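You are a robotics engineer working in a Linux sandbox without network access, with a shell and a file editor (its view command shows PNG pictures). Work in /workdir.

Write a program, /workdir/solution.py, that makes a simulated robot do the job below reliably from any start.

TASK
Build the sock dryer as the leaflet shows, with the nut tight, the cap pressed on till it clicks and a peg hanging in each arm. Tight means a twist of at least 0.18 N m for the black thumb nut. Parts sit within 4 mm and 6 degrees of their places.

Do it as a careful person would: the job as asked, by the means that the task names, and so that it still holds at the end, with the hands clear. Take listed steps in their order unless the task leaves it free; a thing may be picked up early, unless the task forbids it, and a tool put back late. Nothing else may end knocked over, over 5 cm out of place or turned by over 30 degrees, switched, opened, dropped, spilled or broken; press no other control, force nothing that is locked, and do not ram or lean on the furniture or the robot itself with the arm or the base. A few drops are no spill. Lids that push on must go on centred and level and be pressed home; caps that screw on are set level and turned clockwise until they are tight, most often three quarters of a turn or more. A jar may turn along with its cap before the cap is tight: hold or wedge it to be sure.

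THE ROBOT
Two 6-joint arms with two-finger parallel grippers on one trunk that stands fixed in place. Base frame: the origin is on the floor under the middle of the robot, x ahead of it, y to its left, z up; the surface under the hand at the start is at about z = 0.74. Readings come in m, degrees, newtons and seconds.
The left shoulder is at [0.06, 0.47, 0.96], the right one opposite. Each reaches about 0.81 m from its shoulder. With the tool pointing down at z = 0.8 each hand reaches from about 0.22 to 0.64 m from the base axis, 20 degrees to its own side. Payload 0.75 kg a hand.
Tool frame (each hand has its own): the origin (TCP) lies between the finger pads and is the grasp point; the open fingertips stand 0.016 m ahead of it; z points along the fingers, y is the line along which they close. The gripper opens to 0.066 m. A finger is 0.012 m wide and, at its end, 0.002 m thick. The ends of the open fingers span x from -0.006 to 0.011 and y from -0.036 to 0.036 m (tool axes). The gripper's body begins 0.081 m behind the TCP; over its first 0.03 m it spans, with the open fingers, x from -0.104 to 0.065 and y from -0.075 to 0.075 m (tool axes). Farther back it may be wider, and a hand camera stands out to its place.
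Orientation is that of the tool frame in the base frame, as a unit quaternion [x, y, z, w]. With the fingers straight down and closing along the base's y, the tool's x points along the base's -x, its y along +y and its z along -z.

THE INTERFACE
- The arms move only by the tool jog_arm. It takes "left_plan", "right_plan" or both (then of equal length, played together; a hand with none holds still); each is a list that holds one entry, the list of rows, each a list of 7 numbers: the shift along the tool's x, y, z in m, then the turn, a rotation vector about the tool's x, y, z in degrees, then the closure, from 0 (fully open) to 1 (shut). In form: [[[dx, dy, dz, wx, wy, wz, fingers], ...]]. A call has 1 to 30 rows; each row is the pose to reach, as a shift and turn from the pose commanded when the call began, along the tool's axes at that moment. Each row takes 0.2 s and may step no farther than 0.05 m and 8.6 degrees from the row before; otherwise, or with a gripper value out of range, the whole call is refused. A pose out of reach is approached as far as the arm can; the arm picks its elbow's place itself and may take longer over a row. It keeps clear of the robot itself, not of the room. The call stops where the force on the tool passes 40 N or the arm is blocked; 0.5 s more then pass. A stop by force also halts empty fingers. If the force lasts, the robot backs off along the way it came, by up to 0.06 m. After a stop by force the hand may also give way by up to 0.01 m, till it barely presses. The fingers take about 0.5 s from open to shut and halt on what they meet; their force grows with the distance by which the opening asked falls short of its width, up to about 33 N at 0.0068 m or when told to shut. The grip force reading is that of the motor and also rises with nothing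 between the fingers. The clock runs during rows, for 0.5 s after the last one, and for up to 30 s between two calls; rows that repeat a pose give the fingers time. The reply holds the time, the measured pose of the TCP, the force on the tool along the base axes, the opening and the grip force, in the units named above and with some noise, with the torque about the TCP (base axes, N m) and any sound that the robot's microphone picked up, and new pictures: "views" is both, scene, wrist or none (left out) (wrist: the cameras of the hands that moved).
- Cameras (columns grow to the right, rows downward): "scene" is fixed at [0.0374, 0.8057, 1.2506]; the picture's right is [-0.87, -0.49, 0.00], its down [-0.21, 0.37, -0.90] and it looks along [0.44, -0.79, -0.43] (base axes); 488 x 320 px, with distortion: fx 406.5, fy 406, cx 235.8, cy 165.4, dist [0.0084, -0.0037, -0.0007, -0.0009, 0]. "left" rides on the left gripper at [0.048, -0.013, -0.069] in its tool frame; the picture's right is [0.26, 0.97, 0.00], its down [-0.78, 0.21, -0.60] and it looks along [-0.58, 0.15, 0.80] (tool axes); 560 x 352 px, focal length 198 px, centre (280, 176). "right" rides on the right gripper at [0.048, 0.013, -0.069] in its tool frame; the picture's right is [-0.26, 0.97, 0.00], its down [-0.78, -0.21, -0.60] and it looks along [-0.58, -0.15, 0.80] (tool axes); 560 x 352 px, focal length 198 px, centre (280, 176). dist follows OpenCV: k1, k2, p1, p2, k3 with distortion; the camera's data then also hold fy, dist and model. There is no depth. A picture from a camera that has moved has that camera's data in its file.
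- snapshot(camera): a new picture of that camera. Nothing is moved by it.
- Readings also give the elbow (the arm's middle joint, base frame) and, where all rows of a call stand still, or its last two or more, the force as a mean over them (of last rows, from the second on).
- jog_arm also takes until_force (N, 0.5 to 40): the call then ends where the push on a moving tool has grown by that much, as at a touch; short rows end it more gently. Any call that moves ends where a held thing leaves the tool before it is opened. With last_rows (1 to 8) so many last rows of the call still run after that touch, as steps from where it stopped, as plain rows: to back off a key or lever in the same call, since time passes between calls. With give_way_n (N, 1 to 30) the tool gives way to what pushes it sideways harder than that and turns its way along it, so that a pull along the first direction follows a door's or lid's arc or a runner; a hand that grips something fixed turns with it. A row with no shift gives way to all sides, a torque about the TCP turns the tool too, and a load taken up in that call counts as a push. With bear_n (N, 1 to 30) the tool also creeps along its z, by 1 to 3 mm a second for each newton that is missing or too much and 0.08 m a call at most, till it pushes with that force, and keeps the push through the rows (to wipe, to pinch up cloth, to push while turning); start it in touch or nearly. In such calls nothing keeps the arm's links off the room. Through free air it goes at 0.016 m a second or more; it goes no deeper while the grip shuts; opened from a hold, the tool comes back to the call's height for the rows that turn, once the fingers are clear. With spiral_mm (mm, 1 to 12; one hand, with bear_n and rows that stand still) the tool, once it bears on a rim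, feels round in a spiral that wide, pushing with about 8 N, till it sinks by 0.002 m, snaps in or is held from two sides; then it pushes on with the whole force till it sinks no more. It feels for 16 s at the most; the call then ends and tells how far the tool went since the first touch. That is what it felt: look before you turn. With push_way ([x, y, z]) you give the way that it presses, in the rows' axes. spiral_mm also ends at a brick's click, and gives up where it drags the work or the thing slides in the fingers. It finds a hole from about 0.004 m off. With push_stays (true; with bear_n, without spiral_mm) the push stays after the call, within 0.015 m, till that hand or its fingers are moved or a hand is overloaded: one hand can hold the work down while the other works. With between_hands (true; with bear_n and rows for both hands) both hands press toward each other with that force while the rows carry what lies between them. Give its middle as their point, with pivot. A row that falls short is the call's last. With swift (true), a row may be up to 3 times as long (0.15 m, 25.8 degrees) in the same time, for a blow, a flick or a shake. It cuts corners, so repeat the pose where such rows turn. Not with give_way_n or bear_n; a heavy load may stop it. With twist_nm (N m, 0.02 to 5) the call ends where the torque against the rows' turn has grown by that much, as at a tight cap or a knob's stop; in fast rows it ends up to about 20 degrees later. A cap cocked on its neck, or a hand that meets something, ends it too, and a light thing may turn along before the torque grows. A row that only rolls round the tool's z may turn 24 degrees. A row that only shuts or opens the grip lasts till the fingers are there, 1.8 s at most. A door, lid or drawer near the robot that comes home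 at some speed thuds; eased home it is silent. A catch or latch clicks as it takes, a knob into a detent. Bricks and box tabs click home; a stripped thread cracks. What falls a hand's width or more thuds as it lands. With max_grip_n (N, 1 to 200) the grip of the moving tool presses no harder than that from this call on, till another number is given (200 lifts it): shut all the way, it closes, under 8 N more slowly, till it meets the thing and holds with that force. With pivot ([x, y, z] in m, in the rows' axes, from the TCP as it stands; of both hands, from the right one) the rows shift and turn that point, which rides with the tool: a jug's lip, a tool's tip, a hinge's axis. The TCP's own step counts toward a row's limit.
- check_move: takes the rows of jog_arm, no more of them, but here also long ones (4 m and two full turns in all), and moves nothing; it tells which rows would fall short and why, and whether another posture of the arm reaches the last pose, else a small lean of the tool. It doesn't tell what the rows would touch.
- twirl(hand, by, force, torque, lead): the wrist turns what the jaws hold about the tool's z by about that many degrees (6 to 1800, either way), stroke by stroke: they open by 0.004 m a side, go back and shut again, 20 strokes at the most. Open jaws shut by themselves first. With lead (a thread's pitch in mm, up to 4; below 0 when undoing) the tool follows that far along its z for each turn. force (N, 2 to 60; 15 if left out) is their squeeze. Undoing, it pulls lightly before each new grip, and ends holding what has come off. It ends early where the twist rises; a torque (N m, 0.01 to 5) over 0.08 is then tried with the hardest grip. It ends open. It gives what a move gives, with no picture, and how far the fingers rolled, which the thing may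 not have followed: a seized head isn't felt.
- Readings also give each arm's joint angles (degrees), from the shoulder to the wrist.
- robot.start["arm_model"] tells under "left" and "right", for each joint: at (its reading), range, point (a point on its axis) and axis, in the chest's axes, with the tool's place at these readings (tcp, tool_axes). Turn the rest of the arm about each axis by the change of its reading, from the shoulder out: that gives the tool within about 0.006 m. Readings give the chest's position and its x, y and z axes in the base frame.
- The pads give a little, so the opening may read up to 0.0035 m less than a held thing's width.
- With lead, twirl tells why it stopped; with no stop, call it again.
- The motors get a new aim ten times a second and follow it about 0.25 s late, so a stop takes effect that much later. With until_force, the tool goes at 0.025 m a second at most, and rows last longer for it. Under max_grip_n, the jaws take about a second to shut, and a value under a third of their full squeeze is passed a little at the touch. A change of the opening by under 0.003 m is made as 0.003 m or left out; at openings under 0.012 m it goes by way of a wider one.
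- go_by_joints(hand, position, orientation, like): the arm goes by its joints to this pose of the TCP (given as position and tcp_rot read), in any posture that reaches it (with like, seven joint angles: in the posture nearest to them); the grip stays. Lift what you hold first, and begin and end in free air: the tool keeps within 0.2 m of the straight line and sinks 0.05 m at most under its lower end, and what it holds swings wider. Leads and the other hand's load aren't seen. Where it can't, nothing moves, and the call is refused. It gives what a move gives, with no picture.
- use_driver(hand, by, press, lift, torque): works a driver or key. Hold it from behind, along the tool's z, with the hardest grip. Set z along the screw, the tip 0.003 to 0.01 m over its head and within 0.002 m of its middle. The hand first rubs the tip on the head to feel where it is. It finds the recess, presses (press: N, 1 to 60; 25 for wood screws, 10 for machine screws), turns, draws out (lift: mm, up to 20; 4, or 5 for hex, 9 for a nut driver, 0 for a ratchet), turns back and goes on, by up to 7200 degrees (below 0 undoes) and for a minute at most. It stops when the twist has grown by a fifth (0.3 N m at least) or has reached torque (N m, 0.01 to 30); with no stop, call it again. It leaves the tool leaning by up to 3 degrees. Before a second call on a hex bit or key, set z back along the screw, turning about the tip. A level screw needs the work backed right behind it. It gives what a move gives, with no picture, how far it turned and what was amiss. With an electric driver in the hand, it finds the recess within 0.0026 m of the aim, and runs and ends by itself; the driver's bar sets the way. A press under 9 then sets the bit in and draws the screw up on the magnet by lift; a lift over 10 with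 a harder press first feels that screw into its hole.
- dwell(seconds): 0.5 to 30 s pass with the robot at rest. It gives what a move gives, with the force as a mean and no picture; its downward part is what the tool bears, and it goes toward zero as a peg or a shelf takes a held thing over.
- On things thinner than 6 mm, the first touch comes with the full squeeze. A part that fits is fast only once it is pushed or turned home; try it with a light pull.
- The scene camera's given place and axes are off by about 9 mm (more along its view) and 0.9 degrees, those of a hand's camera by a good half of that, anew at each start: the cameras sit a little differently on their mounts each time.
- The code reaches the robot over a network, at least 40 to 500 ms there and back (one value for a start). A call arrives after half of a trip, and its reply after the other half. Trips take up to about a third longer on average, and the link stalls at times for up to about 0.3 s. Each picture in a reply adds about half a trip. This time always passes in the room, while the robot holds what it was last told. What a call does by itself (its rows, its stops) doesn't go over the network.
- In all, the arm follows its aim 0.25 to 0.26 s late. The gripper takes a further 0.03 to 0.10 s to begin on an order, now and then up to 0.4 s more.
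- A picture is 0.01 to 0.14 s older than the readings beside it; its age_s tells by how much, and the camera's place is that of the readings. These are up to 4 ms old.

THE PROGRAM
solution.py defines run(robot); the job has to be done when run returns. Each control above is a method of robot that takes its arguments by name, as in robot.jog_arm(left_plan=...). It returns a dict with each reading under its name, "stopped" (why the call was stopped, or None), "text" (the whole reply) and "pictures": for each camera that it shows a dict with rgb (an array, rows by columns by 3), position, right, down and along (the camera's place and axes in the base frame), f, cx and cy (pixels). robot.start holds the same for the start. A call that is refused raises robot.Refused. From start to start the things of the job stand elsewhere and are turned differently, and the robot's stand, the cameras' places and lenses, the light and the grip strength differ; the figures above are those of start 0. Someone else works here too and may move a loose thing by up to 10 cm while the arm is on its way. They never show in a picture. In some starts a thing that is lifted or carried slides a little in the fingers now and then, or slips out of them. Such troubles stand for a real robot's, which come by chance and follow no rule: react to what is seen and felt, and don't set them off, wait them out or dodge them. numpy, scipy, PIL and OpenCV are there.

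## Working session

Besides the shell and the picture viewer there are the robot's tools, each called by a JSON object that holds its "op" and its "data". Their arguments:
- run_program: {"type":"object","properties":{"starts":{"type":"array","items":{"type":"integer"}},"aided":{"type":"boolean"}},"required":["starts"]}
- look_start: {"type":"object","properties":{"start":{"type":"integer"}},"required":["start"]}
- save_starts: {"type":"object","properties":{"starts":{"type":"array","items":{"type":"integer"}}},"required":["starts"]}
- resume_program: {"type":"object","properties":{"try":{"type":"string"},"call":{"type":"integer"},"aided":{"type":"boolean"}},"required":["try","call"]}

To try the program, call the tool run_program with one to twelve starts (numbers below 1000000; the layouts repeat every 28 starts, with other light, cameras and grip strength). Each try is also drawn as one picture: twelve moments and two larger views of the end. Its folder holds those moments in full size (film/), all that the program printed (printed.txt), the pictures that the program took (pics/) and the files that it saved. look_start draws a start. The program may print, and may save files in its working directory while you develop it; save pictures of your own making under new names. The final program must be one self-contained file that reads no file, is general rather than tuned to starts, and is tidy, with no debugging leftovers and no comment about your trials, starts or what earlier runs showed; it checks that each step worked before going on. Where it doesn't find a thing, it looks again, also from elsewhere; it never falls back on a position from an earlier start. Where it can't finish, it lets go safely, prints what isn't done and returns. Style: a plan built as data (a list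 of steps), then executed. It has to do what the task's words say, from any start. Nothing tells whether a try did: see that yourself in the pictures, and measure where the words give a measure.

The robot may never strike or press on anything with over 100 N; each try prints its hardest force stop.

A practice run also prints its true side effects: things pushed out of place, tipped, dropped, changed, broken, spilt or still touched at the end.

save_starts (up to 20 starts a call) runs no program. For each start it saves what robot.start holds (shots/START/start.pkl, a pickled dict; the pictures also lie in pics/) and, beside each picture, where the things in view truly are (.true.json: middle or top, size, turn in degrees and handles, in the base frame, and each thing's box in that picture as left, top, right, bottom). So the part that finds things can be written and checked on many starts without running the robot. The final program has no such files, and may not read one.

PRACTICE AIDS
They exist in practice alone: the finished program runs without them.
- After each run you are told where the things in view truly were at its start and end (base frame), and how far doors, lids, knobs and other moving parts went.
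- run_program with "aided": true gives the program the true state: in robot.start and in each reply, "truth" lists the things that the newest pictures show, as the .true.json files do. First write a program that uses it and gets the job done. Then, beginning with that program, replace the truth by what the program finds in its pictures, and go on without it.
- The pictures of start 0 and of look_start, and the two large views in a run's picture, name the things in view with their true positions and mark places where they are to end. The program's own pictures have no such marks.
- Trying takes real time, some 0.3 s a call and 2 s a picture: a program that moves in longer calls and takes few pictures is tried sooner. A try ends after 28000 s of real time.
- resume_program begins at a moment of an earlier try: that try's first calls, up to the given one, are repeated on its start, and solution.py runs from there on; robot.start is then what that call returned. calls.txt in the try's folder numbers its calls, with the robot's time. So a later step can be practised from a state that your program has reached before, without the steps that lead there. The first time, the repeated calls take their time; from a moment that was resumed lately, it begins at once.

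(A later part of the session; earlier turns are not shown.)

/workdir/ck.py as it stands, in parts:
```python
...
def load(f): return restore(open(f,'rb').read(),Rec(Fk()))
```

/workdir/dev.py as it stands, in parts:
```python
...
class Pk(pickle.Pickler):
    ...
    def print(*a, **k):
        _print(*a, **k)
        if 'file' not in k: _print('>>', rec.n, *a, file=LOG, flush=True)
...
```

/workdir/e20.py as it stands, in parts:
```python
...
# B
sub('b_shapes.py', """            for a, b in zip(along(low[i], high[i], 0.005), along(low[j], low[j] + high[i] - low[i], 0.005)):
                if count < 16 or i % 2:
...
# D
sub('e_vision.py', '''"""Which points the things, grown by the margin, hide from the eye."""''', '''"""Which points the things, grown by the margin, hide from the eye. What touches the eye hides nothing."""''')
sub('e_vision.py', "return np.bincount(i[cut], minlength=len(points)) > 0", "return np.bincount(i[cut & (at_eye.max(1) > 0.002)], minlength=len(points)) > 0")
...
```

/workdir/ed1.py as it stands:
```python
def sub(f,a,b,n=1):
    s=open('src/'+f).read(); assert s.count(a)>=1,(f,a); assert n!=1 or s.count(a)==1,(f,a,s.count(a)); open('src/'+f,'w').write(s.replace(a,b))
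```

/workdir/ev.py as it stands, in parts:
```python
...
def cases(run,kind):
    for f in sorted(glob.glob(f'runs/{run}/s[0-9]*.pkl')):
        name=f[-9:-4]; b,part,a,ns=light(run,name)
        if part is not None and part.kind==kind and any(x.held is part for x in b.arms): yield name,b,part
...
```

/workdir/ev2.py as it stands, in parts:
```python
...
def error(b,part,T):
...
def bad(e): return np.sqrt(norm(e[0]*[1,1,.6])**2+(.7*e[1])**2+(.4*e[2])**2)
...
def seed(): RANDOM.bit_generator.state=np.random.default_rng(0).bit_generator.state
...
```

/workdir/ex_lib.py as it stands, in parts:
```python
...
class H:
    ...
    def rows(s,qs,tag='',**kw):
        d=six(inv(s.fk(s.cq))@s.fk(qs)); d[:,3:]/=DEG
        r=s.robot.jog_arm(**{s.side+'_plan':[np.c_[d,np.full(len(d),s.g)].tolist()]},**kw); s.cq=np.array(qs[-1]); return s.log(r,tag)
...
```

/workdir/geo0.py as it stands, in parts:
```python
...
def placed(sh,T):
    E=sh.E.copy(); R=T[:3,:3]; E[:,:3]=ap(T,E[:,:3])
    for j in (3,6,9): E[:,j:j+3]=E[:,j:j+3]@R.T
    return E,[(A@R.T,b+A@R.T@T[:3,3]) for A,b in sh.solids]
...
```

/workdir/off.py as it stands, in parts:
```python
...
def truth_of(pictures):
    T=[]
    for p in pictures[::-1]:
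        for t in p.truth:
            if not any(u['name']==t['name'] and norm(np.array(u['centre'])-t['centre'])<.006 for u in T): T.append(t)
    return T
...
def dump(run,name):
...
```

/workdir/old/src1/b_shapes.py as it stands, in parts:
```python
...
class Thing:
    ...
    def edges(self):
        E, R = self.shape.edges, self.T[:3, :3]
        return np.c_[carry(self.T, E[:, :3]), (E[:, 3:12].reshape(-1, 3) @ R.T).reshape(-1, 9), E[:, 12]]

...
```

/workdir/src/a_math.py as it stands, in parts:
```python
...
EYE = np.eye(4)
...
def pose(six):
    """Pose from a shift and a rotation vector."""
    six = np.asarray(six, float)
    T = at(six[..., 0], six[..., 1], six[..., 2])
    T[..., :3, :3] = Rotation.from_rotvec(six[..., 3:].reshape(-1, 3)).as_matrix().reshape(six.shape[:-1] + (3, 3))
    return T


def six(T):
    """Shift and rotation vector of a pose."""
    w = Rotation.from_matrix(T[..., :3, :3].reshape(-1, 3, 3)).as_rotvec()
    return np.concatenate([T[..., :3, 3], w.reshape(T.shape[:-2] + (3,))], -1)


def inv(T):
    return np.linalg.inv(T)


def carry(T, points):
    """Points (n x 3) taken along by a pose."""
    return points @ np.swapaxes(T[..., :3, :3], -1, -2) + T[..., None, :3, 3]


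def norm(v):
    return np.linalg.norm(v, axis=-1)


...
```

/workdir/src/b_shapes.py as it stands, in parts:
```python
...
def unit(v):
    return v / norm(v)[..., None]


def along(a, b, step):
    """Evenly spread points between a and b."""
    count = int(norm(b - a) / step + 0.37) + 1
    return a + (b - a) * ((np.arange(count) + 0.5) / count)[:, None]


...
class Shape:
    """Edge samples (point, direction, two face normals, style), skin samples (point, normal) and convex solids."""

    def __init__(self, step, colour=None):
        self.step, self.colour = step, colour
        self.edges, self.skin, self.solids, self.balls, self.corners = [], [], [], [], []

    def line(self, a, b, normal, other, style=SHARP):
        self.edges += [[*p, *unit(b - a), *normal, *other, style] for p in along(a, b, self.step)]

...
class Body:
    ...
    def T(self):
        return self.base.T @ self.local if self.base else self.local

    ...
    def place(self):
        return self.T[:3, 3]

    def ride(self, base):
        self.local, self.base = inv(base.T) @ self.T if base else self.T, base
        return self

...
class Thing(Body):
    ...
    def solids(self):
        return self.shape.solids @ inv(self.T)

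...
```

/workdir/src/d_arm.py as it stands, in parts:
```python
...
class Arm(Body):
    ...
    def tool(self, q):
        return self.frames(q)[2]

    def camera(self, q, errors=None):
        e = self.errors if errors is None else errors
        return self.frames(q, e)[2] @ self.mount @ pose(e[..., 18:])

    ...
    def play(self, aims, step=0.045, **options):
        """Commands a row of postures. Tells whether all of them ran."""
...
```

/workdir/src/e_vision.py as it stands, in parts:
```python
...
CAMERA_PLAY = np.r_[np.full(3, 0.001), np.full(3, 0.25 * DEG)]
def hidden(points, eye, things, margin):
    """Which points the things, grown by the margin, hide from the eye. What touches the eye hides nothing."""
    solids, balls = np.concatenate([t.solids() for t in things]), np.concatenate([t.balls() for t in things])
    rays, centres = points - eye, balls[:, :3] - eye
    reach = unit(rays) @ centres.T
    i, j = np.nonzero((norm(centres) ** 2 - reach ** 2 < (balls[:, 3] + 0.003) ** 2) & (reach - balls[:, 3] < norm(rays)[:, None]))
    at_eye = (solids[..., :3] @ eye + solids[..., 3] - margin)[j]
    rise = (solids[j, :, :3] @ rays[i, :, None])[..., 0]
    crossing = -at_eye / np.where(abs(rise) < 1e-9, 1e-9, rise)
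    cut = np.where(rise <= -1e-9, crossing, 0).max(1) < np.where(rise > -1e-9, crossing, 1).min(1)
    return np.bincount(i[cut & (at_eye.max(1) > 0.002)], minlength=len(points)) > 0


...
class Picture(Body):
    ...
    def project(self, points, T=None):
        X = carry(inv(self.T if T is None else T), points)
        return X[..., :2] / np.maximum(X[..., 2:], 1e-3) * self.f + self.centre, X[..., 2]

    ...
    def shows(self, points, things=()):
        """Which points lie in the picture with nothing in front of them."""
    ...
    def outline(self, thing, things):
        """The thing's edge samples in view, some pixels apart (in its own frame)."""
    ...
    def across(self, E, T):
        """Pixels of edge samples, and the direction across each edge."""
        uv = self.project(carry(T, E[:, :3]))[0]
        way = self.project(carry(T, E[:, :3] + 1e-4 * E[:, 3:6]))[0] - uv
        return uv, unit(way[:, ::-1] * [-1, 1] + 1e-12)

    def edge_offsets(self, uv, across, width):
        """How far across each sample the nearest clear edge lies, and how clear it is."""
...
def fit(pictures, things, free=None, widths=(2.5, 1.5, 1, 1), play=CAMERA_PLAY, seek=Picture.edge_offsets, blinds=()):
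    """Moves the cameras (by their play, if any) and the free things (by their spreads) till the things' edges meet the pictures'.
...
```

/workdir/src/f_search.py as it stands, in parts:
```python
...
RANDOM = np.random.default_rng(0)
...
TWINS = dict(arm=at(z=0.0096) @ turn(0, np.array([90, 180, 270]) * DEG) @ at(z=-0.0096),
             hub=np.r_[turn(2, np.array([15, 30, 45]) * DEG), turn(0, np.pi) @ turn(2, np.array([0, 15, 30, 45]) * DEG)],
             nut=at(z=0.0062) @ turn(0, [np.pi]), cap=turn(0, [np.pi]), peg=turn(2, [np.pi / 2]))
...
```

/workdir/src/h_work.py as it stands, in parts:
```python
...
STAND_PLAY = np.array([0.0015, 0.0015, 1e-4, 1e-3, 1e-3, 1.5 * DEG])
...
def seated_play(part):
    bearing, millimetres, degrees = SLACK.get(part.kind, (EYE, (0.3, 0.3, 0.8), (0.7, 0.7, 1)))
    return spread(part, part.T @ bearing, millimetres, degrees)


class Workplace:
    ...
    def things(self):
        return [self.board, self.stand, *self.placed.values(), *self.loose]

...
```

View /workdir/v/a.png

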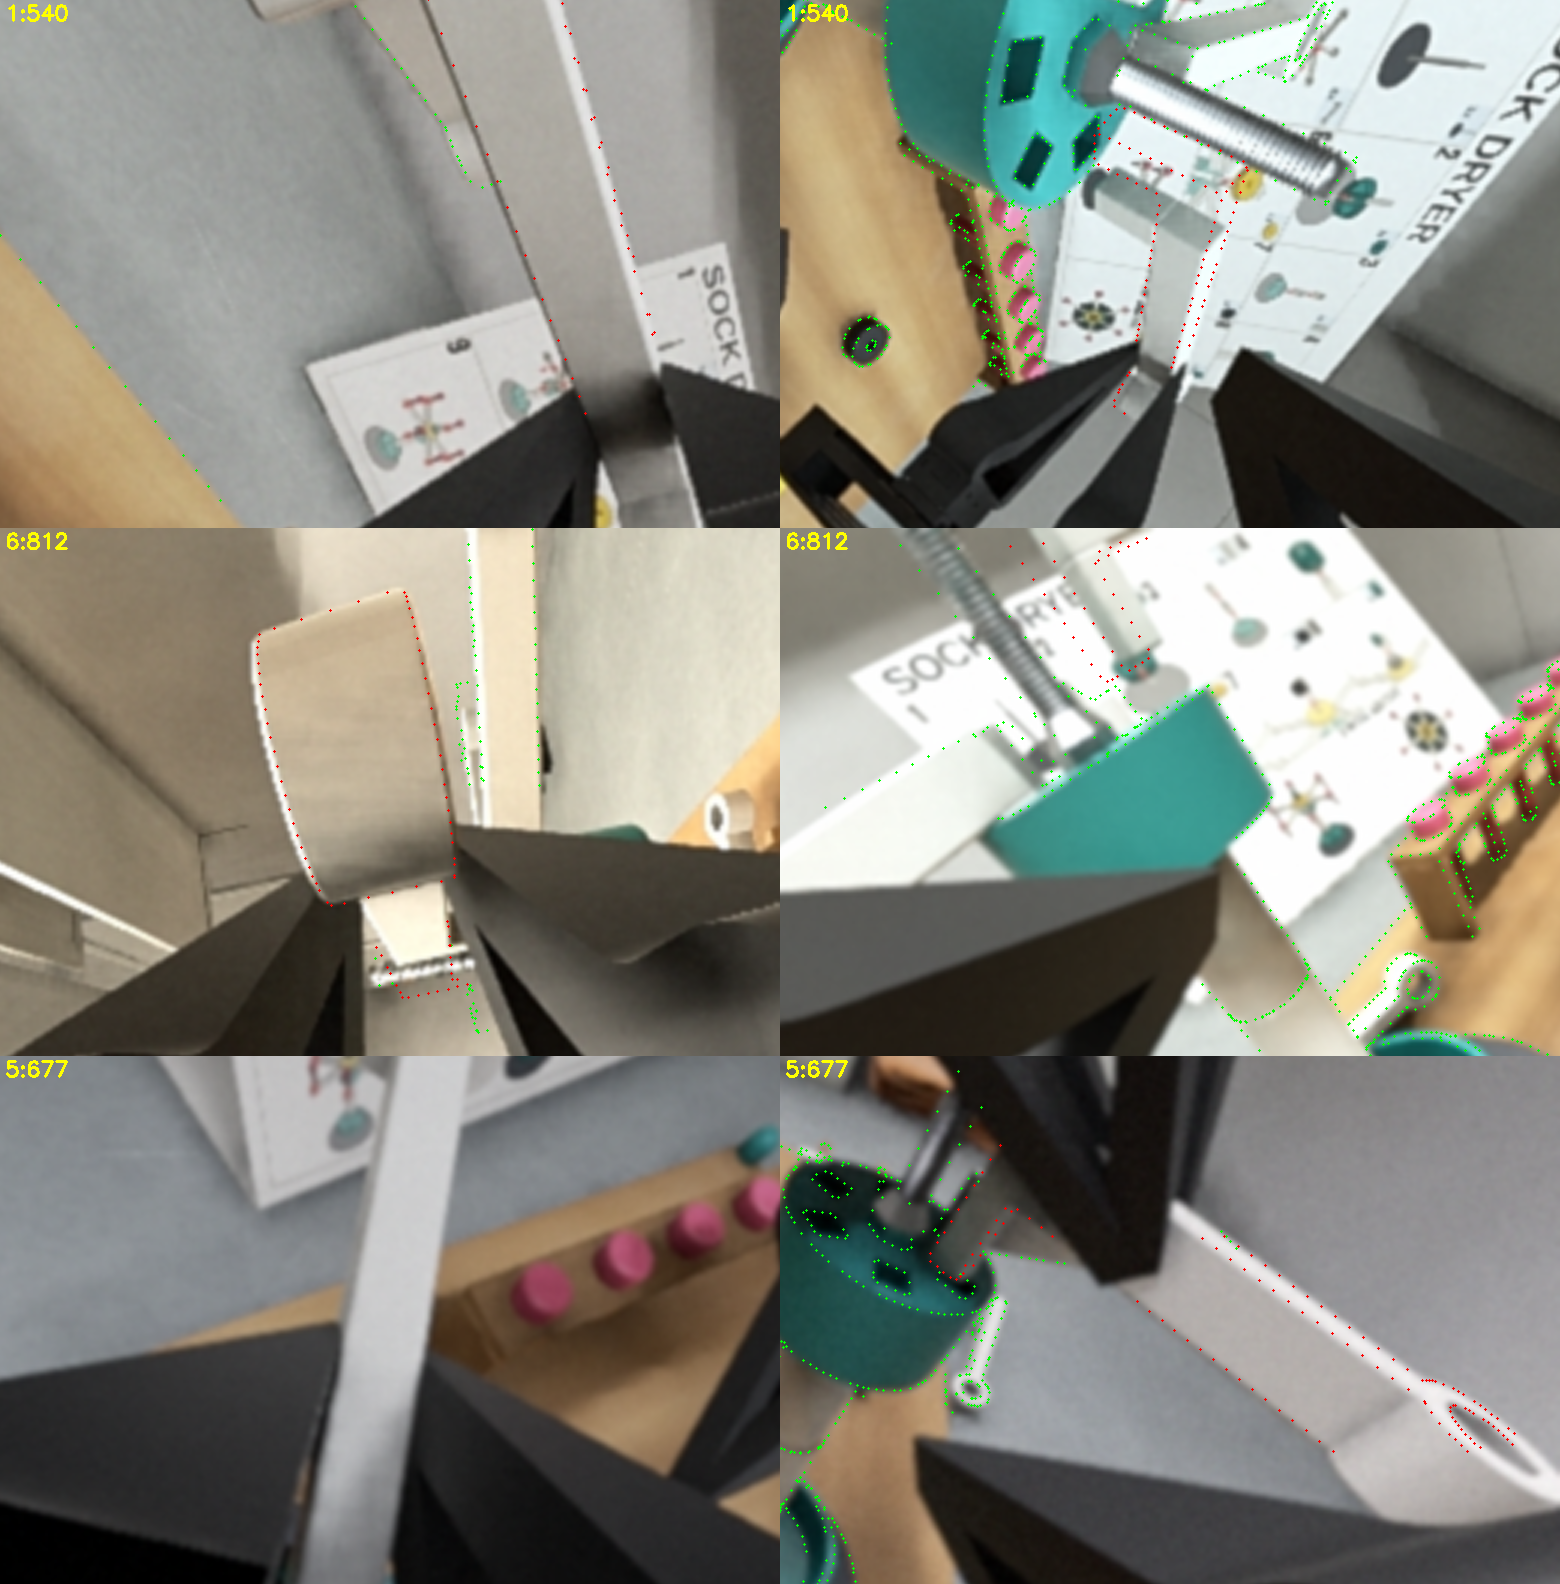

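```bash
cd /workdir; export OMP_NUM_THREADS=1 OPENBLAS_NUM_THREADS=1; cat > t57.py <<'EOF'
from ev2 import *
b,P,part,a=dump('030_start5','s0677')
p=P[0]; print(p.arm.errors[18:]*1000, b.arms[1].errors[18:]*1000, p.width)
eye=p.place
print(carry(inv(p.arm.tool(p.q)),eye[None]))
for f in p.fingers: print(np.round((f.solids()[...,:3]@eye+f.solids()[...,3]).max(1)*1000,1))
for f in p.other_hand: print(np.round((f.solids()[...,:3]@eye+f.solids()[...,3]).max(1)*1000,1))
E=carry(part.T,part.shape.edges[:,:3])
for f in p.fingers: print(hidden(E,eye,[f],0.0012).mean())
print(p.shows(E).mean())
for d in sorted(glob.glob('runs/0[23]*/ck_04.pkl')):
    try: b=load(d); print(d[5:18],*[np.round(a.errors[18:21]*1000,1) for a in b.arms])
    except Exception as e: pass
cv2.imwrite('v/a.png',cv2.resize(np.clip(p.tones[..., ::-1]*1.5,0,255).astype(np.uint8),None,fx=2,fy=2))
EOF
python3 t57.py
```

```text
[-2.201  2.204 19.649  6.039 -4.479 -3.971] [-1.397 -3.186 -7.508  0.744  3.886  3.808] 0.0079
[[ 0.034 -0.011 -0.054]]
[20.2 19.2 19.5 20.2]
[14.   4.   0.1  9.1]
[138.9 181.9 151.9 121.9]
[ 87.9 108.4 107.9 120.9]
[143.2 150.6 141.9 151.6]
0.05944055944055944
1.0
0.0
026_start0/ck [-2.2  1.1  4.2] [ 1.9  3.8 -6.4]
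026_start17/c [ 3.6  3.3 -8.3] [-0.9  2.4  0.1]
026_start4/ck [ 7.3  0.3 -0.2] [ 4.7 -0.4  2.4]
028_start0/ck [-2.2  1.4  3.8] [ 1.7  3.7 -6.2]
028_start11/c [-1.4  2.7  6.2] [-0.6 -7.9  1.9]
028_start13/c [-5.1 -0.3  7.2] [ 3.2 -0.8  0.5]
028_start19/c [ 1.2  0.9 -8.2] [-5.7 -0.1  0.4]
028_start20/c [-7.9 -3.7  8.7] [ -2.    0.3 -10. ]
028_start27/c [ 0.1 -3.8 -7. ] [-1.9 -0.8  8. ]
028_start7/ck [ 1.9 -0.8  3.5] [-2.5 -2.4 -0.4]
030_start1/ck [-2.1  3.   9.4] [ 2.5  1.5 -5.8]
030_start10/c [1.6 2.1 2.2] [-0.3 -2.6 -4.2]
030_start12/c [ 3.   0.6 -5.3] [-4.  -4.4  6. ]
030_start17/c [ 3.6  3.4 -8.2] [-0.6  2.3  0. ]
030_start22/c [ 1.9  1.8 -1. ] [-3.4  0.7 -1.5]
030_start23/c [ -3.7   2.2 -12.4] [ 0.5 -2.4 -1. ]
030_start3/ck [1.9 3.8 2.1] [-1.3  0.5 -5.1]
030_start5/ck [-2.2  2.2 19.6] [-1.3 -3.3 -7.4]
030_start6/ck [-2.3  0.2  9.8] [-8.   6.4  8.3]
030_start9/ck [-6.5  4.5  6.9] [-2.4  4.1 -7.4]
```

View /workdir/v/a.png

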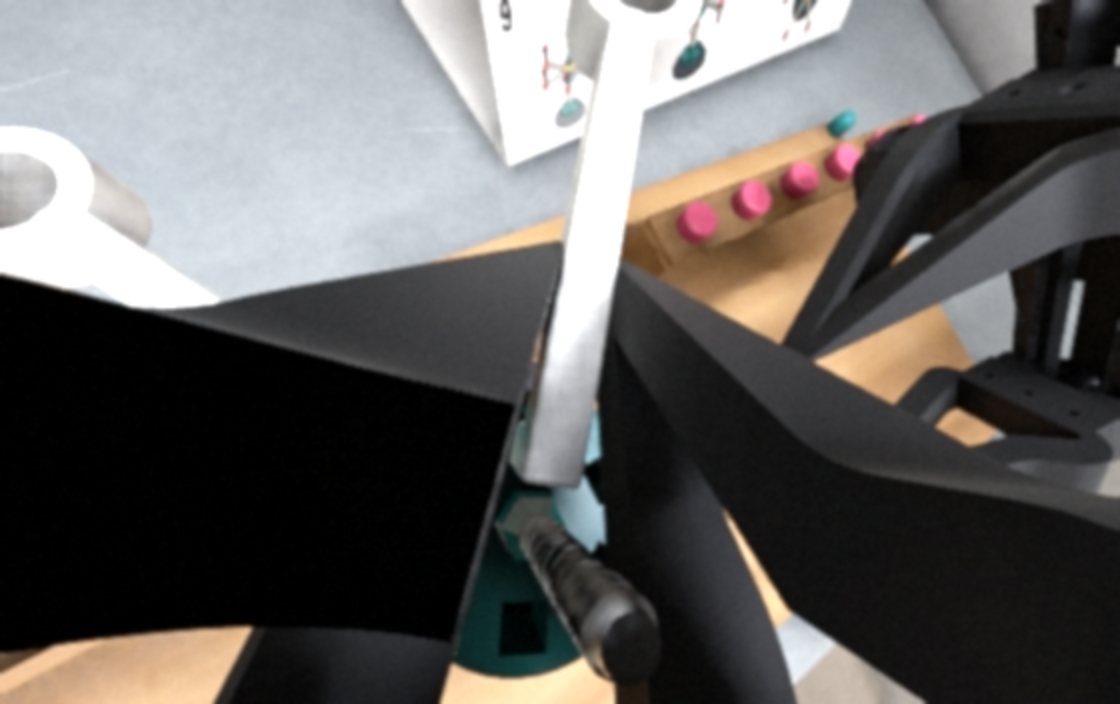

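```bash
cd /workdir; export OMP_NUM_THREADS=1 OPENBLAS_NUM_THREADS=1; cat > e21.py <<'EOF'
from ed1 import sub
sub('e_vision.py', "(at_eye.max(1) > 0.002)", "(at_eye.max(1) > 0.005)")
sub('b_shapes.py', "self.edges += [[*p, *unit(b - a), *normal, *other, style] for p in along(a, b, self.step)]", "self.edges += [[*p, *unit(b - a), *normal, *other, style, len(self.solids)] for p in along(a, b, self.step)]")
sub('b_shapes.py', "Edge samples (point, direction, two face normals, style)", "Edge samples (point, direction, two face normals, style, piece)")
EOF
python3 e21.py
cat > t58.py <<'EOF'
from ev2 import *
def samples(P,part,things):
    out=[]
    for i,p in enumerate(P):
        E=p.outline(part,things)
        if not len(E): continue
        uv,ac=p.across(E,part.T); off,clear=p.edge_offsets(uv,ac,1)
        depth=np.maximum(p.project(carry(part.T,E[:,:3]))[1],.02); blur=.25+(2e-4*p.f/depth)**2
        E2=E.copy(); sil=((carry(inv(part.T),p.place[None])-E[:,:3])*E[:,6:9]).sum(1)*((carry(inv(part.T),p.place[None])-E[:,:3])*E[:,9:12]).sum(1)<0
        out.append(np.c_[0*off+i,E[:,13],np.arctan2(*ac.T)%np.pi,off/np.sqrt(blur),clear,E[:,0],sil,depth,abs(E[:,3])])
    return np.concatenate(out) if out else np.zeros((0,9))
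kind=sys.argv[1]; rows=[]
for run in sys.argv[3:]:
    for name,b,part in cases(run,kind):
        b,P,part,a=dump(run,name); T=truth_of(P); seed()
        e0=error(b,part,T)
        if e0 is None: continue
        holder=P[0].arm; play=a[0]
        part.ride(P[0]); b.stand.home=b.stand.local; marks=b.things()
        free={b.stand:STAND_PLAY}|{t:seated_play(t) for t in b.placed.values()}
        fit(P,marks,free,(4,3,2,1.5,1),2*CAMERA_PLAY,blinds=[part])
        L=part.local; strays=pose(RANDOM.normal(size=(40,6))@play.T*np.linspace(.5,4,40)[:,None])
        starts=L@np.array([EYE,*TWINS.get(kind,[]),*strays]); C0=P[0].local; H0=P[0].home; cand=[]
        for k,s in enumerate(starts):
          for mode in (0,1):
            part.local=part.home=s; P[0].local=P[0].home=C0
            for w in ((4,3,2),(1.5,1.5,1)):
                fit(P,[part],{part:play}|({P[0]:1.5*CAMERA_PLAY} if mode else {}),w,None,blinds=marks)
            e=error(b,part,T)
            G=inv(P[0].T@inv(holder.camera(P[0].q))@holder.tool(P[0].q))@part.T
            cand.append((k,mode,bad(e) if e else 99,six(inv(L)@part.local),np.linalg.solve(play,six(inv(L)@part.local)),six(inv(C0)@P[0].local),samples(P,part,[part,*marks]),G))
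        where='seat' if norm((part.place-b.stand.place)[:2])<.125 and part.place[2]>.9 else 'pass'
        rows.append((run,name,where,bad(e0),holder.grip,P[0].width,cand))
pickle.dump(rows,open(sys.argv[2],'wb'))
EOF
(python3 t58.py arm ev/ca.pkl 030_start1 030_start3 030_start5 030_start10 030_start12 &
python3 t58.py arm ev/cb.pkl 030_start6 030_start9 030_start17 030_start22 030_start23; wait) 2>&1 | tail
```

```text
(no output)
```

```bash
cd /workdir; export OMP_NUM_THREADS=1 OPENBLAS_NUM_THREADS=1; cat > t59.py <<'EOF'
import pickle,numpy as np,itertools
R=pickle.load(open('ev/ca.pkl','rb'))+pickle.load(open('ev/cb.pkl','rb'))
R=[r for r in R if r[3]<40]
def met(S): return (abs(S[:,3])<1.5)&(S[:,4]>.2)
def old(S): return met(S).sum()/(len(S)+10)
def groups(S,bins=4,k=5,m=None):
    g=(S[:,0]*100+S[:,1]*10+(np.floor(S[:,2]/np.pi*bins)%bins if bins>0 else S[:,8]>.9)).astype(int)
    n=np.bincount(g); h=np.bincount(g,met(S) if m is None else m); w=1/(n+k)
    return (h*w).sum(),(n*w).sum()
def test(label,score,rating,mode,thr):
    X=[]
    for run,name,where,e0,grip,width,C in R:
        C=[c for c in C if c[1]==mode]
        s=[score(c) for c in C]; c=C[int(np.argmax(s))]
        X.append((where=='seat',c[2],rating(c),min(c[2] for c in C)))
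    X=np.array(X); out=f'{label:28s}'
    for w,lim in ((1,3.5),(0,5)):
        Y=X[X[:,0]==w]; r=np.sort(Y[:,2])[int(len(Y)*.1)] if thr is None else thr; ok=Y[:,2]>r
        out+=f' | bad {int((Y[:,1]>lim).sum()):3d} very {int((Y[:,1]>2*lim).sum()):3d} med {np.median(Y[:,1]):.2f} thr {r:.2f} badacc {int((ok&(Y[:,1]>lim)).sum()):3d} {int((ok&(Y[:,1]>2*lim)).sum()):3d} oracle {int((Y[:,3]>lim).sum())}'
    print(out,flush=True); return X
if __name__=='__main__':
  print(len(R))
  for mode in (0,1):
    test(f'old m{mode}',lambda c:old(c[6])-(c[0]>0)*(.04+.03*c[0]/44)-.06*(np.linalg.norm(c[3][3:])>.25),lambda c:old(c[6]),mode,None)
    test(f'first m{mode}',lambda c:-c[0],lambda c:old(c[6]),mode,None)
    for bins,k,base,pr in itertools.product((0,4),(5,),(.5,.6),(.1,.25)):
        def sc(c):
            h,n=groups(c[6],bins,k); return h-base*n-pr*min(np.linalg.norm(c[4]),8)
        def ra(c):
            h,n=groups(c[6],bins,k); return h/(n+.5)
        test(f'm{mode} b{bins} k{k} base{base} pr{pr}',sc,ra,mode,None)
EOF
python3 t59.py
```

```text
344
old m0                       | bad  44 very  13 med 1.76 thr 0.60 badacc  25   6 oracle 19 | bad   9 very   9 med 1.84 thr 0.65 badacc   8   8 oracle 2
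first m0                     | bad  54 very  15 med 1.84 thr 0.53 badacc  36   9 oracle 19 | bad  11 very   9 med 1.86 thr 0.60 badacc   7   7 oracle 2
m0 b0 k5 base0.5 pr0.1       | bad  44 very  13 med 1.69 thr 0.57 badacc  28   5 oracle 19 | bad   9 very   8 med 1.86 thr 0.63 badacc   7   6 oracle 2
m0 b0 k5 base0.5 pr0.25      | bad  43 very  15 med 1.65 thr 0.56 badacc  22   6 oracle 19 | bad   9 very   8 med 1.85 thr 0.62 badacc   7   6 oracle 2
m0 b0 k5 base0.6 pr0.1       | bad  44 very  13 med 1.68 thr 0.57 badacc  28   5 oracle 19 | bad   9 very   8 med 1.85 thr 0.63 badacc   7   6 oracle 2
m0 b0 k5 base0.6 pr0.25      | bad  45 very  15 med 1.67 thr 0.55 badacc  23   5 oracle 19 | bad  10 very   9 med 1.85 thr 0.61 badacc   8   7 oracle 2
m0 b4 k5 base0.5 pr0.1       | bad  43 very  12 med 1.70 thr 0.56 badacc  25   3 oracle 19 | bad   9 very   8 med 1.77 thr 0.62 badacc   7   6 oracle 2
m0 b4 k5 base0.5 pr0.25      | bad  42 very  15 med 1.68 thr 0.55 badacc  22   4 oracle 19 | bad  10 very   9 med 1.75 thr 0.61 badacc   6   5 oracle 2
m0 b4 k5 base0.6 pr0.1       | bad  43 very  13 med 1.70 thr 0.56 badacc  25   4 oracle 19 | bad   9 very   8 med 1.80 thr 0.62 badacc   7   6 oracle 2
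m0 b4 k5 base0.6 pr0.25      | bad  42 very  15 med 1.69 thr 0.55 badacc  22   4 oracle 19 | bad  10 very   9 med 1.77 thr 0.61 badacc   6   5 oracle 2
old m1                       | bad  44 very  12 med 1.98 thr 0.65 badacc  27   6 oracle 18 | bad  21 very   8 med 2.26 thr 0.73 badacc  18   7 oracle 6
first m1                     | bad  55 very  16 med 2.08 thr 0.57 badacc  37  12 oracle 18 | bad  21 very   9 med 2.32 thr 0.62 badacc  17   6 oracle 6
m1 b0 k5 base0.5 pr0.1       | bad  48 very  15 med 1.98 thr 0.62 badacc  31   7 oracle 18 | bad  23 very   8 med 2.32 thr 0.69 badacc  19   6 oracle 6
m1 b0 k5 base0.5 pr0.25      | bad  46 very  15 med 1.93 thr 0.61 badacc  28   7 oracle 18 | bad  22 very   9 med 2.41 thr 0.69 badacc  17   6 oracle 6
m1 b0 k5 base0.6 pr0.1       | bad  48 very  15 med 1.98 thr 0.62 badacc  31   7 oracle 18 | bad  23 very   8 med 2.31 thr 0.69 badacc  19   6 oracle 6
m1 b0 k5 base0.6 pr0.25      | bad  46 very  16 med 1.92 thr 0.61 badacc  29   8 oracle 18 | bad  22 very   9 med 2.33 thr 0.69 badacc  17   6 oracle 6
m1 b4 k5 base0.5 pr0.1       | bad  49 very  15 med 2.03 thr 0.63 badacc  33   9 oracle 18 | bad  20 very   8 med 2.15 thr 0.69 badacc  18   7 oracle 6
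m1 b4 k5 base0.5 pr0.25      | bad  47 very  16 med 1.95 thr 0.63 badacc  30   9 oracle 18 | bad  20 very   9 med 2.15 thr 0.68 badacc  16   6 oracle 6
m1 b4 k5 base0.6 pr0.1       | bad  48 very  16 med 1.98 thr 0.63 badacc  33   9 oracle 18 | bad  20 very   8 med 2.28 thr 0.69 badacc  18   7 oracle 6
m1 b4 k5 base0.6 pr0.25      | bad  46 very  16 med 1.95 thr 0.63 badacc  30   9 oracle 18 | bad  20 very   9 med 2.28 thr 0.68 badacc  16   6 oracle 6
```

```bash
cd /workdir; export OMP_NUM_THREADS=1 OPENBLAS_NUM_THREADS=1; cat > t60.py <<'EOF'
from t59 import *
def sc(c):
    h,n=groups(c[6],4,5); return h-.5*n-.1*min(np.linalg.norm(c[4]),8)
def ra(c):
    h,n=groups(c[6],4,5); return h/(n+.5)
def d(c):
    S=c[6]; m=met(S)
    return f'k{c[0]:2d} e{c[2]:5.1f} s{sc(c):5.1f} r{ra(c):.2f} o{old(S):.2f} ['+' '.join('|'.join(f'{int(m[(S[:,0]==i)&(np.minimum(S[:,1],2)==g)].sum())}/{int(((S[:,0]==i)&(np.minimum(S[:,1],2)==g)).sum())}' for g in range(3)) for i in (0,1))+']'
for run,name,where,e0,grip,width,C in R:
    C=[c for c in C if c[1]==0]; c=max(C,key=sc); o=min(C,key=lambda c:c[2])
    if c[2]>(3.5 if where=='seat' else 5): print(run[9:].rjust(2),name[1:],where[0],f'{e0:4.1f}',d(c).ljust(66),d(o)[3:])
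EOF
python3 t60.py
```

```text
 1 0404 s  2.3 k14 e  5.7 s  2.2 r0.79 o0.81 [4/7|0/0|88/106 37/39|16/18|0/0]      e  1.5 s  2.1 r0.76 o0.80 [2/4|0/0|80/97 38/40|22/27|0/0]
 1 0420 s  5.1 k 9 e  4.6 s  2.1 r0.80 o0.83 [6/8|0/0|88/100 53/59|1/1|0/0]        e  2.1 s  1.1 r0.66 o0.74 [3/4|0/0|86/103 36/52|3/3|0/0]
 1 0533 s 11.7 k 5 e 15.4 s  0.8 r0.64 o0.72 [44/45|0/0|0/0 38/53|15/29|6/7]       e  3.9 s -0.1 r0.52 o0.61 [45/47|14/18|0/0 20/38|8/28|4/9]
 1 0540 s 14.2 k11 e 10.1 s  0.7 r0.68 o0.65 [32/45|0/0|0/0 35/55|21/28|3/3]       e  4.7 s  0.3 r0.60 o0.72 [43/44|5/12|0/0 44/62|19/26|5/8]
 1 0545 s 16.7 k22 e  4.6 s  0.6 r0.65 o0.72 [44/47|5/11|0/0 36/55|23/26|5/7]      e  3.0 s -0.5 r0.48 o0.57 [40/45|9/14|0/0 24/52|11/28|3/4]
 1 0549 s 16.4 k 0 e 17.9 s  0.3 r0.51 o0.53 [42/46|0/0|0/0 13/45|8/17|0/0]        e  4.8 s  0.2 r0.62 o0.56 [21/43|0/0|0/0 30/38|15/27|0/0]
 3 0409 s  3.3 k 9 e  3.9 s  1.9 r0.74 o0.76 [24/33|0/0|67/86 40/44|18/23|0/0]     e  2.1 s  1.0 r0.61 o0.78 [26/28|0/0|77/89 40/43|10/22|0/3]
 3 0539 s  3.3 k 7 e  4.9 s  1.4 r0.75 o0.79 [48/50|0/0|20/20 40/49|16/28|0/0]     e  2.3 s  1.0 r0.65 o0.65 [23/43|0/0|14/15 40/53|20/27|0/1]
 3 0631 s  1.6 k 5 e  4.8 s  1.6 r0.73 o0.74 [45/48|0/0|17/17 47/62|12/27|0/0]     e  1.4 s  1.3 r0.68 o0.70 [39/41|0/0|16/17 42/61|12/27|0/0]
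 5 0445 s  6.8 k 4 e  4.2 s  0.3 r0.53 o0.58 [8/30|0/0|13/38 46/49|16/21|15/22]    e  3.9 s -0.0 r0.49 o0.53 [7/42|0/0|13/39 43/49|17/23|18/21]
 5 0451 s  7.2 k 4 e  5.9 s -0.4 r0.44 o0.49 [6/31|0/0|9/38 46/52|13/25|18/31]     e  5.6 s -1.4 r0.34 o0.41 [5/29|0/0|16/52 40/57|2/24|22/33]
 5 0475 s  5.7 k14 e  4.2 s -0.2 r0.49 o0.47 [25/32|0/0|23/47 24/64|0/3|12/22]     e  3.8 s -3.8 r0.14 o0.19 [22/41|0/0|11/84 3/55|2/6|1/9]
 5 0480 s  8.0 k 8 e  8.3 s -0.0 r0.50 o0.52 [30/43|0/0|25/47 11/19|5/18|0/0]      e  5.2 s -3.3 r0.21 o0.23 [20/38|0/4|16/101 2/24|7/21|0/0]
 5 0484 s  8.3 k12 e  8.8 s -1.1 r0.37 o0.41 [23/43|1/3|20/41 8/15|5/27|0/0]       e  4.6 s -4.1 r0.12 o0.12 [9/37|0/2|12/99 2/24|2/28|0/0]
 5 0488 s  8.9 k11 e  8.0 s -0.9 r0.43 o0.46 [31/43|0/0|26/44 9/31|4/24|11/26]     e  6.3 s -4.9 r0.10 o0.11 [2/32|0/0|5/74 8/34|8/26|0/32]
 5 0701 s  4.8 k 4 e  5.3 s  0.3 r0.51 o0.53 [10/47|0/0|5/41 51/54|15/25|36/43]    e  2.8 s -2.0 r0.35 o0.38 [20/37|0/0|15/58 19/49|10/26|19/37]
 5 0715 s  4.8 k 0 e  5.2 s  0.1 r0.50 o0.55 [13/47|0/0|7/42 49/54|13/23|45/53]    e  4.0 s -0.4 r0.48 o0.51 [17/44|0/0|35/51 29/52|14/26|22/46]
 5 0722 s  4.0 k 0 e  3.9 s  0.2 r0.50 o0.57 [16/47|0/0|5/44 49/53|15/23|46/54]    e  2.9 s  0.2 r0.51 o0.57 [21/46|0/0|9/47 44/53|13/27|45/50]
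 5 0736 s  4.1 k 0 e  3.9 s  0.9 r0.56 o0.61 [18/47|0/0|7/40 48/53|18/23|52/60]    e  2.7 s  0.2 r0.52 o0.60 [28/48|0/0|10/46 42/52|9/24|54/57]
 5 0871 s  2.3 k 9 e  4.0 s  1.6 r0.68 o0.72 [27/31|0/0|72/104 46/55|21/29|0/0]    e  2.4 s  0.1 r0.49 o0.57 [32/33|0/0|61/102 34/54|4/29|0/0]
 5 0914 s  1.9 k17 e  3.6 s  0.7 r0.62 o0.64 [17/27|1/1|17/32 20/27|22/24|0/0]     e  2.5 s  0.6 r0.59 o0.60 [14/29|0/0|19/33 20/27|21/25|0/0]
 5 0945 s  6.5 k20 e  5.4 s -0.1 r0.50 o0.49 [6/30|0/0|5/5 22/26|14/25|0/0]        e  4.1 s -2.3 r0.22 o0.30 [10/19|0/0|5/34 16/32|4/23|0/0]
 5 0981 s  7.7 k24 e  6.3 s -0.3 r0.48 o0.48 [35/38|10/10|36/65 12/48|14/23|0/29]  e  6.0 s -2.7 r0.29 o0.33 [18/39|9/10|19/61 17/52|0/23|16/42]
 5 1008 s  4.9 k11 e  7.8 s -2.6 r0.28 o0.39 [2/38|7/8|3/51 43/70|6/11|34/58]      e  2.2 s -5.2 r0.09 o0.13 [11/36|0/0|8/62 10/65|0/0|5/98]
 5 1016 s  6.3 k34 e  3.9 s -0.2 r0.50 o0.49 [31/40|2/8|40/55 7/41|2/12|0/0]       e  3.6 s -0.6 r0.46 o0.46 [31/36|6/6|29/57 6/40|2/12|0/0]
10 0335 s  1.3 k 4 e  5.1 s  2.2 r0.76 o0.83 [28/31|0/0|101/101 35/41|9/26|0/0]    e  2.1 s  1.6 r0.68 o0.79 [28/29|0/0|78/96 42/47|18/27|0/0]
 6 0548 p 19.7 k 9 e 18.1 s  0.7 r0.69 o0.74 [8/16|8/10|0/0 33/41|0/0|32/32]       e  2.6 s  0.3 r0.63 o0.69 [10/21|13/24|0/0 35/42|0/0|30/30]
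 6 0555 p 30.8 k17 e 30.6 s  0.7 r0.62 o0.74 [7/17|6/13|0/0 38/38|0/0|29/30]       e  4.9 s -0.6 r0.49 o0.63 [6/21|3/24|0/0 41/41|0/0|29/30]
 6 0567 p 31.2 k14 e 30.5 s  0.7 r0.58 o0.69 [33/36|0/0|20/38 51/58|6/22|43/57]    e  5.2 s -1.6 r0.40 o0.50 [25/25|0/0|25/33 26/57|2/15|21/59]
 6 0783 p 18.2 k14 e 18.8 s  1.5 r0.72 o0.79 [18/19|2/3|57/65 45/59|3/3|0/0]       e 10.7 s -2.2 r0.23 o0.21 [3/10|0/0|19/64 6/64|5/9|0/0]
 6 0790 s 21.7 k14 e 20.2 s  0.5 r0.55 o0.63 [14/15|2/2|55/68 35/56|3/22|3/5]      e  9.0 s -1.7 r0.34 o0.46 [4/14|0/1|21/51 39/52|6/21|5/13]
 6 0795 s  1.6 k 0 e  5.0 s  1.0 r0.60 o0.70 [13/17|2/2|59/63 52/65|3/24|0/4]      e  2.3 s  0.2 r0.52 o0.62 [14/19|1/1|41/66 57/65|4/26|5/9]
 6 0800 s  3.5 k 4 e  7.2 s  0.6 r0.54 o0.67 [14/17|1/3|57/62 46/70|10/25|0/4]     e  4.1 s -1.4 r0.33 o0.30 [16/27|0/0|35/70 6/75|5/19|0/5]
 6 0807 s  7.5 k 4 e 10.3 s  0.1 r0.50 o0.49 [12/19|3/4|63/65 13/64|4/27|1/5]      e  6.7 s -1.7 r0.34 o0.33 [6/19|2/2|15/47 17/43|3/25|11/19]
 6 0812 s 10.3 k10 e 10.6 s  0.7 r0.59 o0.66 [7/21|5/7|60/62 6/13|16/30|0/0]       e  6.4 s -0.2 r0.48 o0.44 [13/16|1/1|34/59 4/22|8/28|0/0]
 6 0816 s 10.5 k 0 e 11.5 s  0.5 r0.54 o0.60 [9/18|1/4|63/64 2/25|16/30|0/0]       e  6.6 s -2.4 r0.29 o0.20 [17/47|2/3|4/115 3/13|18/29|0/0]
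 6 0828 s 11.2 k 4 e  4.2 s  1.5 r0.71 o0.70 [6/15|1/1|62/66 24/44|3/3|3/3]        e  2.1 s  0.8 r0.60 o0.62 [13/17|1/1|47/63 20/42|7/9|2/2]
 9 0386 p  4.6 k 7 e  5.5 s  1.4 r0.70 o0.62 [36/44|0/0|43/59 26/58|5/6|0/0]       e  4.6 s -0.3 r0.45 o0.43 [15/51|0/0|48/58 13/56|0/2|0/0]
 9 0392 s  4.2 k 0 e  4.5 s  1.0 r0.65 o0.80 [39/42|0/0|59/67 0/0|19/28|0/0]       e  4.2 s  0.6 r0.59 o0.70 [40/55|2/3|54/66 0/0|15/24|0/0]
 9 0399 s  3.9 k10 e  4.0 s  1.6 r0.67 o0.74 [39/41|0/0|55/64 19/34|18/27|0/0]     e  3.3 s  1.0 r0.60 o0.72 [39/41|0/0|54/73 26/36|16/27|0/0]
 9 0417 s  3.3 k 4 e  3.7 s  1.7 r0.68 o0.75 [46/53|1/3|62/73 14/24|19/27|0/0]     e  3.1 s -0.1 r0.48 o0.59 [29/54|0/3|58/73 18/26|10/28|0/0]
 9 0460 p 19.8 k 8 e 20.7 s  1.0 r0.66 o0.73 [24/37|0/0|9/9 42/44|1/3|29/40]       e  3.0 s  1.0 r0.74 o0.76 [23/36|0/0|7/7 38/44|20/20|31/40]
 9 0535 s  1.0 k 5 e  3.7 s  1.8 r0.74 o0.83 [28/31|0/0|74/78 52/63|0/3|0/0]       e  1.9 s  0.8 r0.60 o0.66 [33/33|0/0|75/87 20/60|0/3|0/0]
 9 0608 p 21.3 k17 e 19.9 s  0.4 r0.80 o0.85 [0/0|0/0|0/0 51/56|0/0|32/32]         e  3.3 s -0.8 r0.45 o0.57 [0/0|5/12|0/0 38/56|0/0|20/33]
 9 0616 p 19.9 k30 e 21.7 s  1.0 r0.85 o0.89 [0/0|0/0|0/0 49/49|0/0|36/36]         e  1.5 s  0.3 r0.72 o0.75 [0/0|4/5|0/0 43/53|0/0|29/34]
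 9 0627 p 20.5 k 4 e 20.4 s  0.3 r0.52 o0.56 [39/49|0/0|19/19 37/64|14/25|15/55]   e  2.4 s -1.2 r0.44 o0.56 [37/42|0/0|10/18 45/72|7/17|21/55]
17 0471 s  2.7 k21 e  5.0 s  1.2 r0.65 o0.74 [32/34|0/0|87/99 31/53|1/3|4/10]      e  1.9 s  0.6 r0.57 o0.66 [25/27|0/0|77/89 25/59|0/4|4/10]
17 0515 s  1.7 k24 e  3.8 s  1.5 r0.60 o0.64 [22/27|6/21|55/100 33/58|10/20|79/86]  e  0.9 s -0.7 r0.44 o0.53 [21/25|20/23|78/99 33/51|10/22|8/90]
17 0580 s  1.4 k 0 e  3.6 s  1.9 r0.82 o0.84 [40/40|0/0|16/16 30/36|22/26|0/0]     e  1.8 s  1.6 r0.76 o0.77 [43/45|0/0|18/18 27/40|21/28|0/0]
17 0642 s  1.4 k 0 e  4.1 s  2.1 r0.77 o0.81 [42/42|0/0|13/16 50/56|15/24|16/19]   e  1.0 s  0.0 r0.49 o0.67 [39/41|0/0|16/19 52/54|9/23|6/35]
17 0661 s  2.7 k 7 e  4.1 s  1.4 r0.74 o0.88 [45/45|0/0|17/17 69/71|2/2|1/8]       e  2.7 s  0.1 r0.49 o0.64 [21/43|0/0|14/18 58/68|1/2|9/21]
22 0497 s  0.6 k 4 e  3.6 s  2.1 r0.86 o0.89 [39/39|0/0|30/30 36/38|23/27|0/0]     e  1.1 s  2.0 r0.84 o0.89 [40/40|0/0|29/29 35/38|24/27|0/0]
```

```bash
cd /workdir; export OMP_NUM_THREADS=1 OPENBLAS_NUM_THREADS=1; cat bm.py; python3 bm.py 030 | cut -c1-250; grep -n "CK 1[34]" runs/030_start12/trace.txt; awk '/CK 13/{f=1} f' runs/030_start12/trace.txt | cut -c1-170 | head -70
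```

```text
import pickle,sys,glob,numpy as np
def logs(run):
    f=open(run+'/log.pk','rb'); start=pickle.load(f); log=[]
    try:
        while 1: log.append(pickle.load(f))
    except (EOFError,pickle.UnpicklingError): pass
    return start,log
for run in sorted(sum([glob.glob(f'runs/{a}*') for a in sys.argv[1:]],[])):
    start,log=logs(run); pegs=[]; dish=None; out=[]
    for n,name,kw,r in log:
        mv=[]
        for t in r.get('truth',[]):
            v=np.array(t['centre'])
            if t['name']=='hanging peg' and abs(v[2]-.789)<.0015:
                o=next((p for p in pegs if np.linalg.norm(p-v)<.022),None)
                if o is None: pegs.append(v)
                else: mv.append((o,v))
            if t['name']=='peg dish' and abs(v[2]-.79)<.002:
                if dish is None: dish=v
                if np.linalg.norm(v-dish)>.003: out.append(f"{n}:stand{np.round((v-dish)[:2]*1000).astype(int).tolist()}"); dish=v
        if len(mv)>1 and np.linalg.norm(d:=np.median([v-o for o,v in mv],0))>.0018:
            out.append(f"{n}:BOARD{np.round(d[:2]*1000).astype(int).tolist()}")
            for p in pegs: p+=d
    print(run,*out)
runs/030_start1
runs/030_start10 1132:stand[1, 3]
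runs/030_start12 879:stand[-1, 3] 1002:stand[0, 3] 1007:BOARD[-2, 1] 1104:BOARD[-5, 0] 1107:stand[-4, 1] 1107:BOARD[-2, 0]
runs/030_start17 811:BOARD[-2, 0] 1208:stand[2, 2] 1440:BOARD[2, 1]
runs/030_start22 659:stand[4, -2] 659:BOARD[2, -1]
runs/030_start23 1076:stand[0, -3] 1217:BOARD[2, 0]
runs/030_start3 1274:stand[-2, -3]
runs/030_start5 744:stand[2, 2] 791:BOARD[1, 2] 818:stand[0, 3]
runs/030_start6
runs/030_start9 1452:BOARD[3, 1] 1621:stand[3, 2]
371:CK 13 call 1077 t 1998 02:10:03
458:CK 14 call 1330 t 2708 02:19:57
CK 13 call 1077 t 1998 02:10:03
   pick 5.6s right {} skew 0 w 0.017 0.033 part [ 0.618 -0.319  0.759] pad [ 0.    -0.    -0.002] z [ 0.18 -0.02 -0.98] q [  16.   52.   65.   -3.   55. -160.]
   sight 1081 cap 0.22 [-1.6  6.4  0.2 -1.9  0.5  6.7] stand 0.00 [ 1.1  1.8 -0.8] r 2.0 0.3s
>> 1081 cap: the cap is not where it was
   sight 1094  stand 0.00 [ 1.1  1.8 -0.8] r 2.6 0.1s
   sight 1094  stand 0.61 [ 1.3  2.7 -0.8] r 2.2 0.1s
   sight 1094  stand 0.63 [0.4 1.2 0.1] r 2.8 0.2s
   sight 1094  stand 0.00 [0.4 1.2 0.1] r 3.0 0.1s
   gather 1094 4 cap:0.73@[ 0.592 -0.335  0.759] up 1.0 missing []
   pick 9.9s right {'daring': True} skew 0 w 0.017 0.024 part [ 0.592 -0.335  0.759] pad [ 0.003 -0.001  0.001] z [-0.18  0.03 -0.98] q [  12.   62.   43.    6.   86. -16
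   sight 1098 cap 0.74 [ 1.1 -0.6  0.2 -1.8  0.3 -0.1] stand 0.44 [1.9 0.  0.2] r 1.8 0.3s
   take 1106 right True 0.017 0.0167 [ 0.3 -2.6  0.1  0.1  0.2 -0.5]
   STOP 1107 jog_arm stopped in row 8 (right hand): the held thing left the tool; the commanded pose is now the measured one
>> 1107 cap: the cap slipped out of the right hand
   sight 1124  stand 0.00 [1.9 0.  0.2] r 0.8 0.1s
   sight 1124  stand 0.65 [-2.6  1.3 -0.6] r 2.3 0.1s
   sight 1124  stand 0.00 [-2.6  1.3 -0.6] r 2.7 0.1s
   sight 1124  stand 0.00 [-2.6  1.3 -0.6] r 2.1 0.1s
   gather 1124 4 cap:0.66@[ 0.584 -0.334  0.759] up 1.0 missing []
>> 1124 cap: no cap can be taken
   sight 1169  stand 0.00 [-2.6  1.3 -0.6] l 3.6 0.0s
   sight 1169  stand 0.00 [-2.6  1.3 -0.6] l 2.8 0.0s
   sight 1169  stand 0.00 [-2.6  1.3 -0.6] l 5.5 0.0s
   sight 1169  stand 0.75 [ 1.9  1.3 -0.6] l 3.7 0.1s
   sight 1169  stand 0.00 [ 1.9  1.3 -0.6] l 3.3 0.0s
   sight 1169  stand 0.27 [-0.8 -1.4 -1. ] l 2.1 0.1s
   sight 1169  stand 0.00 [-0.8 -1.4 -1. ] l 3.9 0.0s
   sight 1169  stand 0.00 [-0.8 -1.4 -1. ] l 2.4 0.0s
   sight 1169  stand 0.80 [ 0.   1.9 -0. ] r 5.7 0.1s
   sight 1169  stand 0.00 [ 0.   1.9 -0. ] r 1.9 0.0s
   sight 1169  stand 0.00 [ 0.   1.9 -0. ] r 3.1 0.0s
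   sight 1169  stand 0.00 [ 0.   1.9 -0. ] r 1.5 0.1s
   sight 1169  stand 0.00 [ 0.   1.9 -0. ] r 0.6 0.1s
   sight 1169  stand 0.00 [ 0.   1.9 -0. ] r 1.2 0.1s
   gather 1169 14 cap:0.69@[ 0.586 -0.337  0.766] up 1.0 missing []
>> 1169 cap: no cap can be taken
   sight 1217  stand 0.81 [ 0.1  1.7 -0.2] l 3.5 0.1s
   sight 1217  stand 0.00 [ 0.1  1.7 -0.2] l 1.6 0.0s
   sight 1217  stand 0.00 [ 0.1  1.7 -0.2] l 2.8 0.0s
   sight 1217  stand 0.00 [ 0.1  1.7 -0.2] l 4.6 0.0s
   sight 1217  stand 0.80 [-2.2  2.6 -0.1] l 2.7 0.1s
   sight 1217  stand 0.73 [-3.5  2.7 -0.2] l 4.9 0.1s
   sight 1217  stand 0.00 [-3.5  2.7 -0.2] l 3.7 0.1s
   sight 1217  stand 0.88 [0.  2.3 0.3] l 2.7 0.1s
   sight 1217  stand 0.00 [0.  2.3 0.3] r 4.3 0.0s
   sight 1217  stand 0.00 [0.  2.3 0.3] r 5.3 0.0s
   sight 1217  stand 0.00 [0.  2.3 0.3] r 0.6 0.1s
   sight 1217  stand 0.00 [0.  2.3 0.3] r 1.7 0.1s
   sight 1217  stand 0.00 [0.  2.3 0.3] r 1.1 0.1s
   sight 1217  stand 0.00 [0.  2.3 0.3] r 2.0 0.1s
   gather 1217 14 cap:0.68@[ 0.585 -0.332  0.768] up 1.0 missing []
>> 1217 cap: no cap can be taken
   sight 1263  stand 0.47 [-0.1  2.3  0.4] l 3.5 0.1s
   sight 1263  stand 0.78 [-0.   3.   0.4] l 3.0 0.1s
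   sight 1263  stand 0.00 [-0.   3.   0.4] l 3.3 0.0s
   sight 1263  stand 0.00 [-0.   3.   0.4] l 3.7 0.0s
   sight 1263  stand 0.00 [-0.   3.   0.4] l 1.9 0.0s
   sight 1263  stand 0.59 [0.7 1.6 0.6] l 3.9 0.0s
   sight 1263  stand 0.78 [1.2 1.5 0.5] l 3.7 0.0s
   sight 1263  stand 0.00 [1.2 1.5 0.5] l 2.5 0.0s
   sight 1263  stand 0.31 [0.6 2.2 0.7] r 4.0 0.0s
   sight 1263  stand 0.00 [0.6 2.2 0.7] r 2.6 0.1s
   sight 1263  stand 0.00 [0.6 2.2 0.7] r 2.4 0.0s
   sight 1263  stand 0.00 [0.6 2.2 0.7] r 0.6 0.1s
   sight 1263  stand 0.00 [0.6 2.2 0.7] r 1.7 0.1s
   sight 1263  stand 0.00 [0.6 2.2 0.7] r 5.0 0.1s
   gather 1263 14 cap:0.64@[ 0.585 -0.333  0.762] up -1.0 missing []
   pick 13.0s right {'daring': True} skew 0 w 0.017 0.032 part [ 0.585 -0.333  0.762] pad [ 0.004 -0.001 -0.002] z [-0.2  -0.01 -0.98] q [  13.   61.   45.    4.   87. -1
   sight 1267 cap 0.71 [  5.5   1.4   0.8  -0.6   3.3 -12.4] stand 0.00 [0.6 2.2 0.7] r 1.3 0.2s
   pick 12.1s right {'daring': True} skew 0 w 0.017 0.026 part [ 0.59  -0.335  0.761] pad [ 0.003  0.001 -0.003] z [-0.21 -0.   -0.98] q [  12.   64.   38.    5.   92. -1
```

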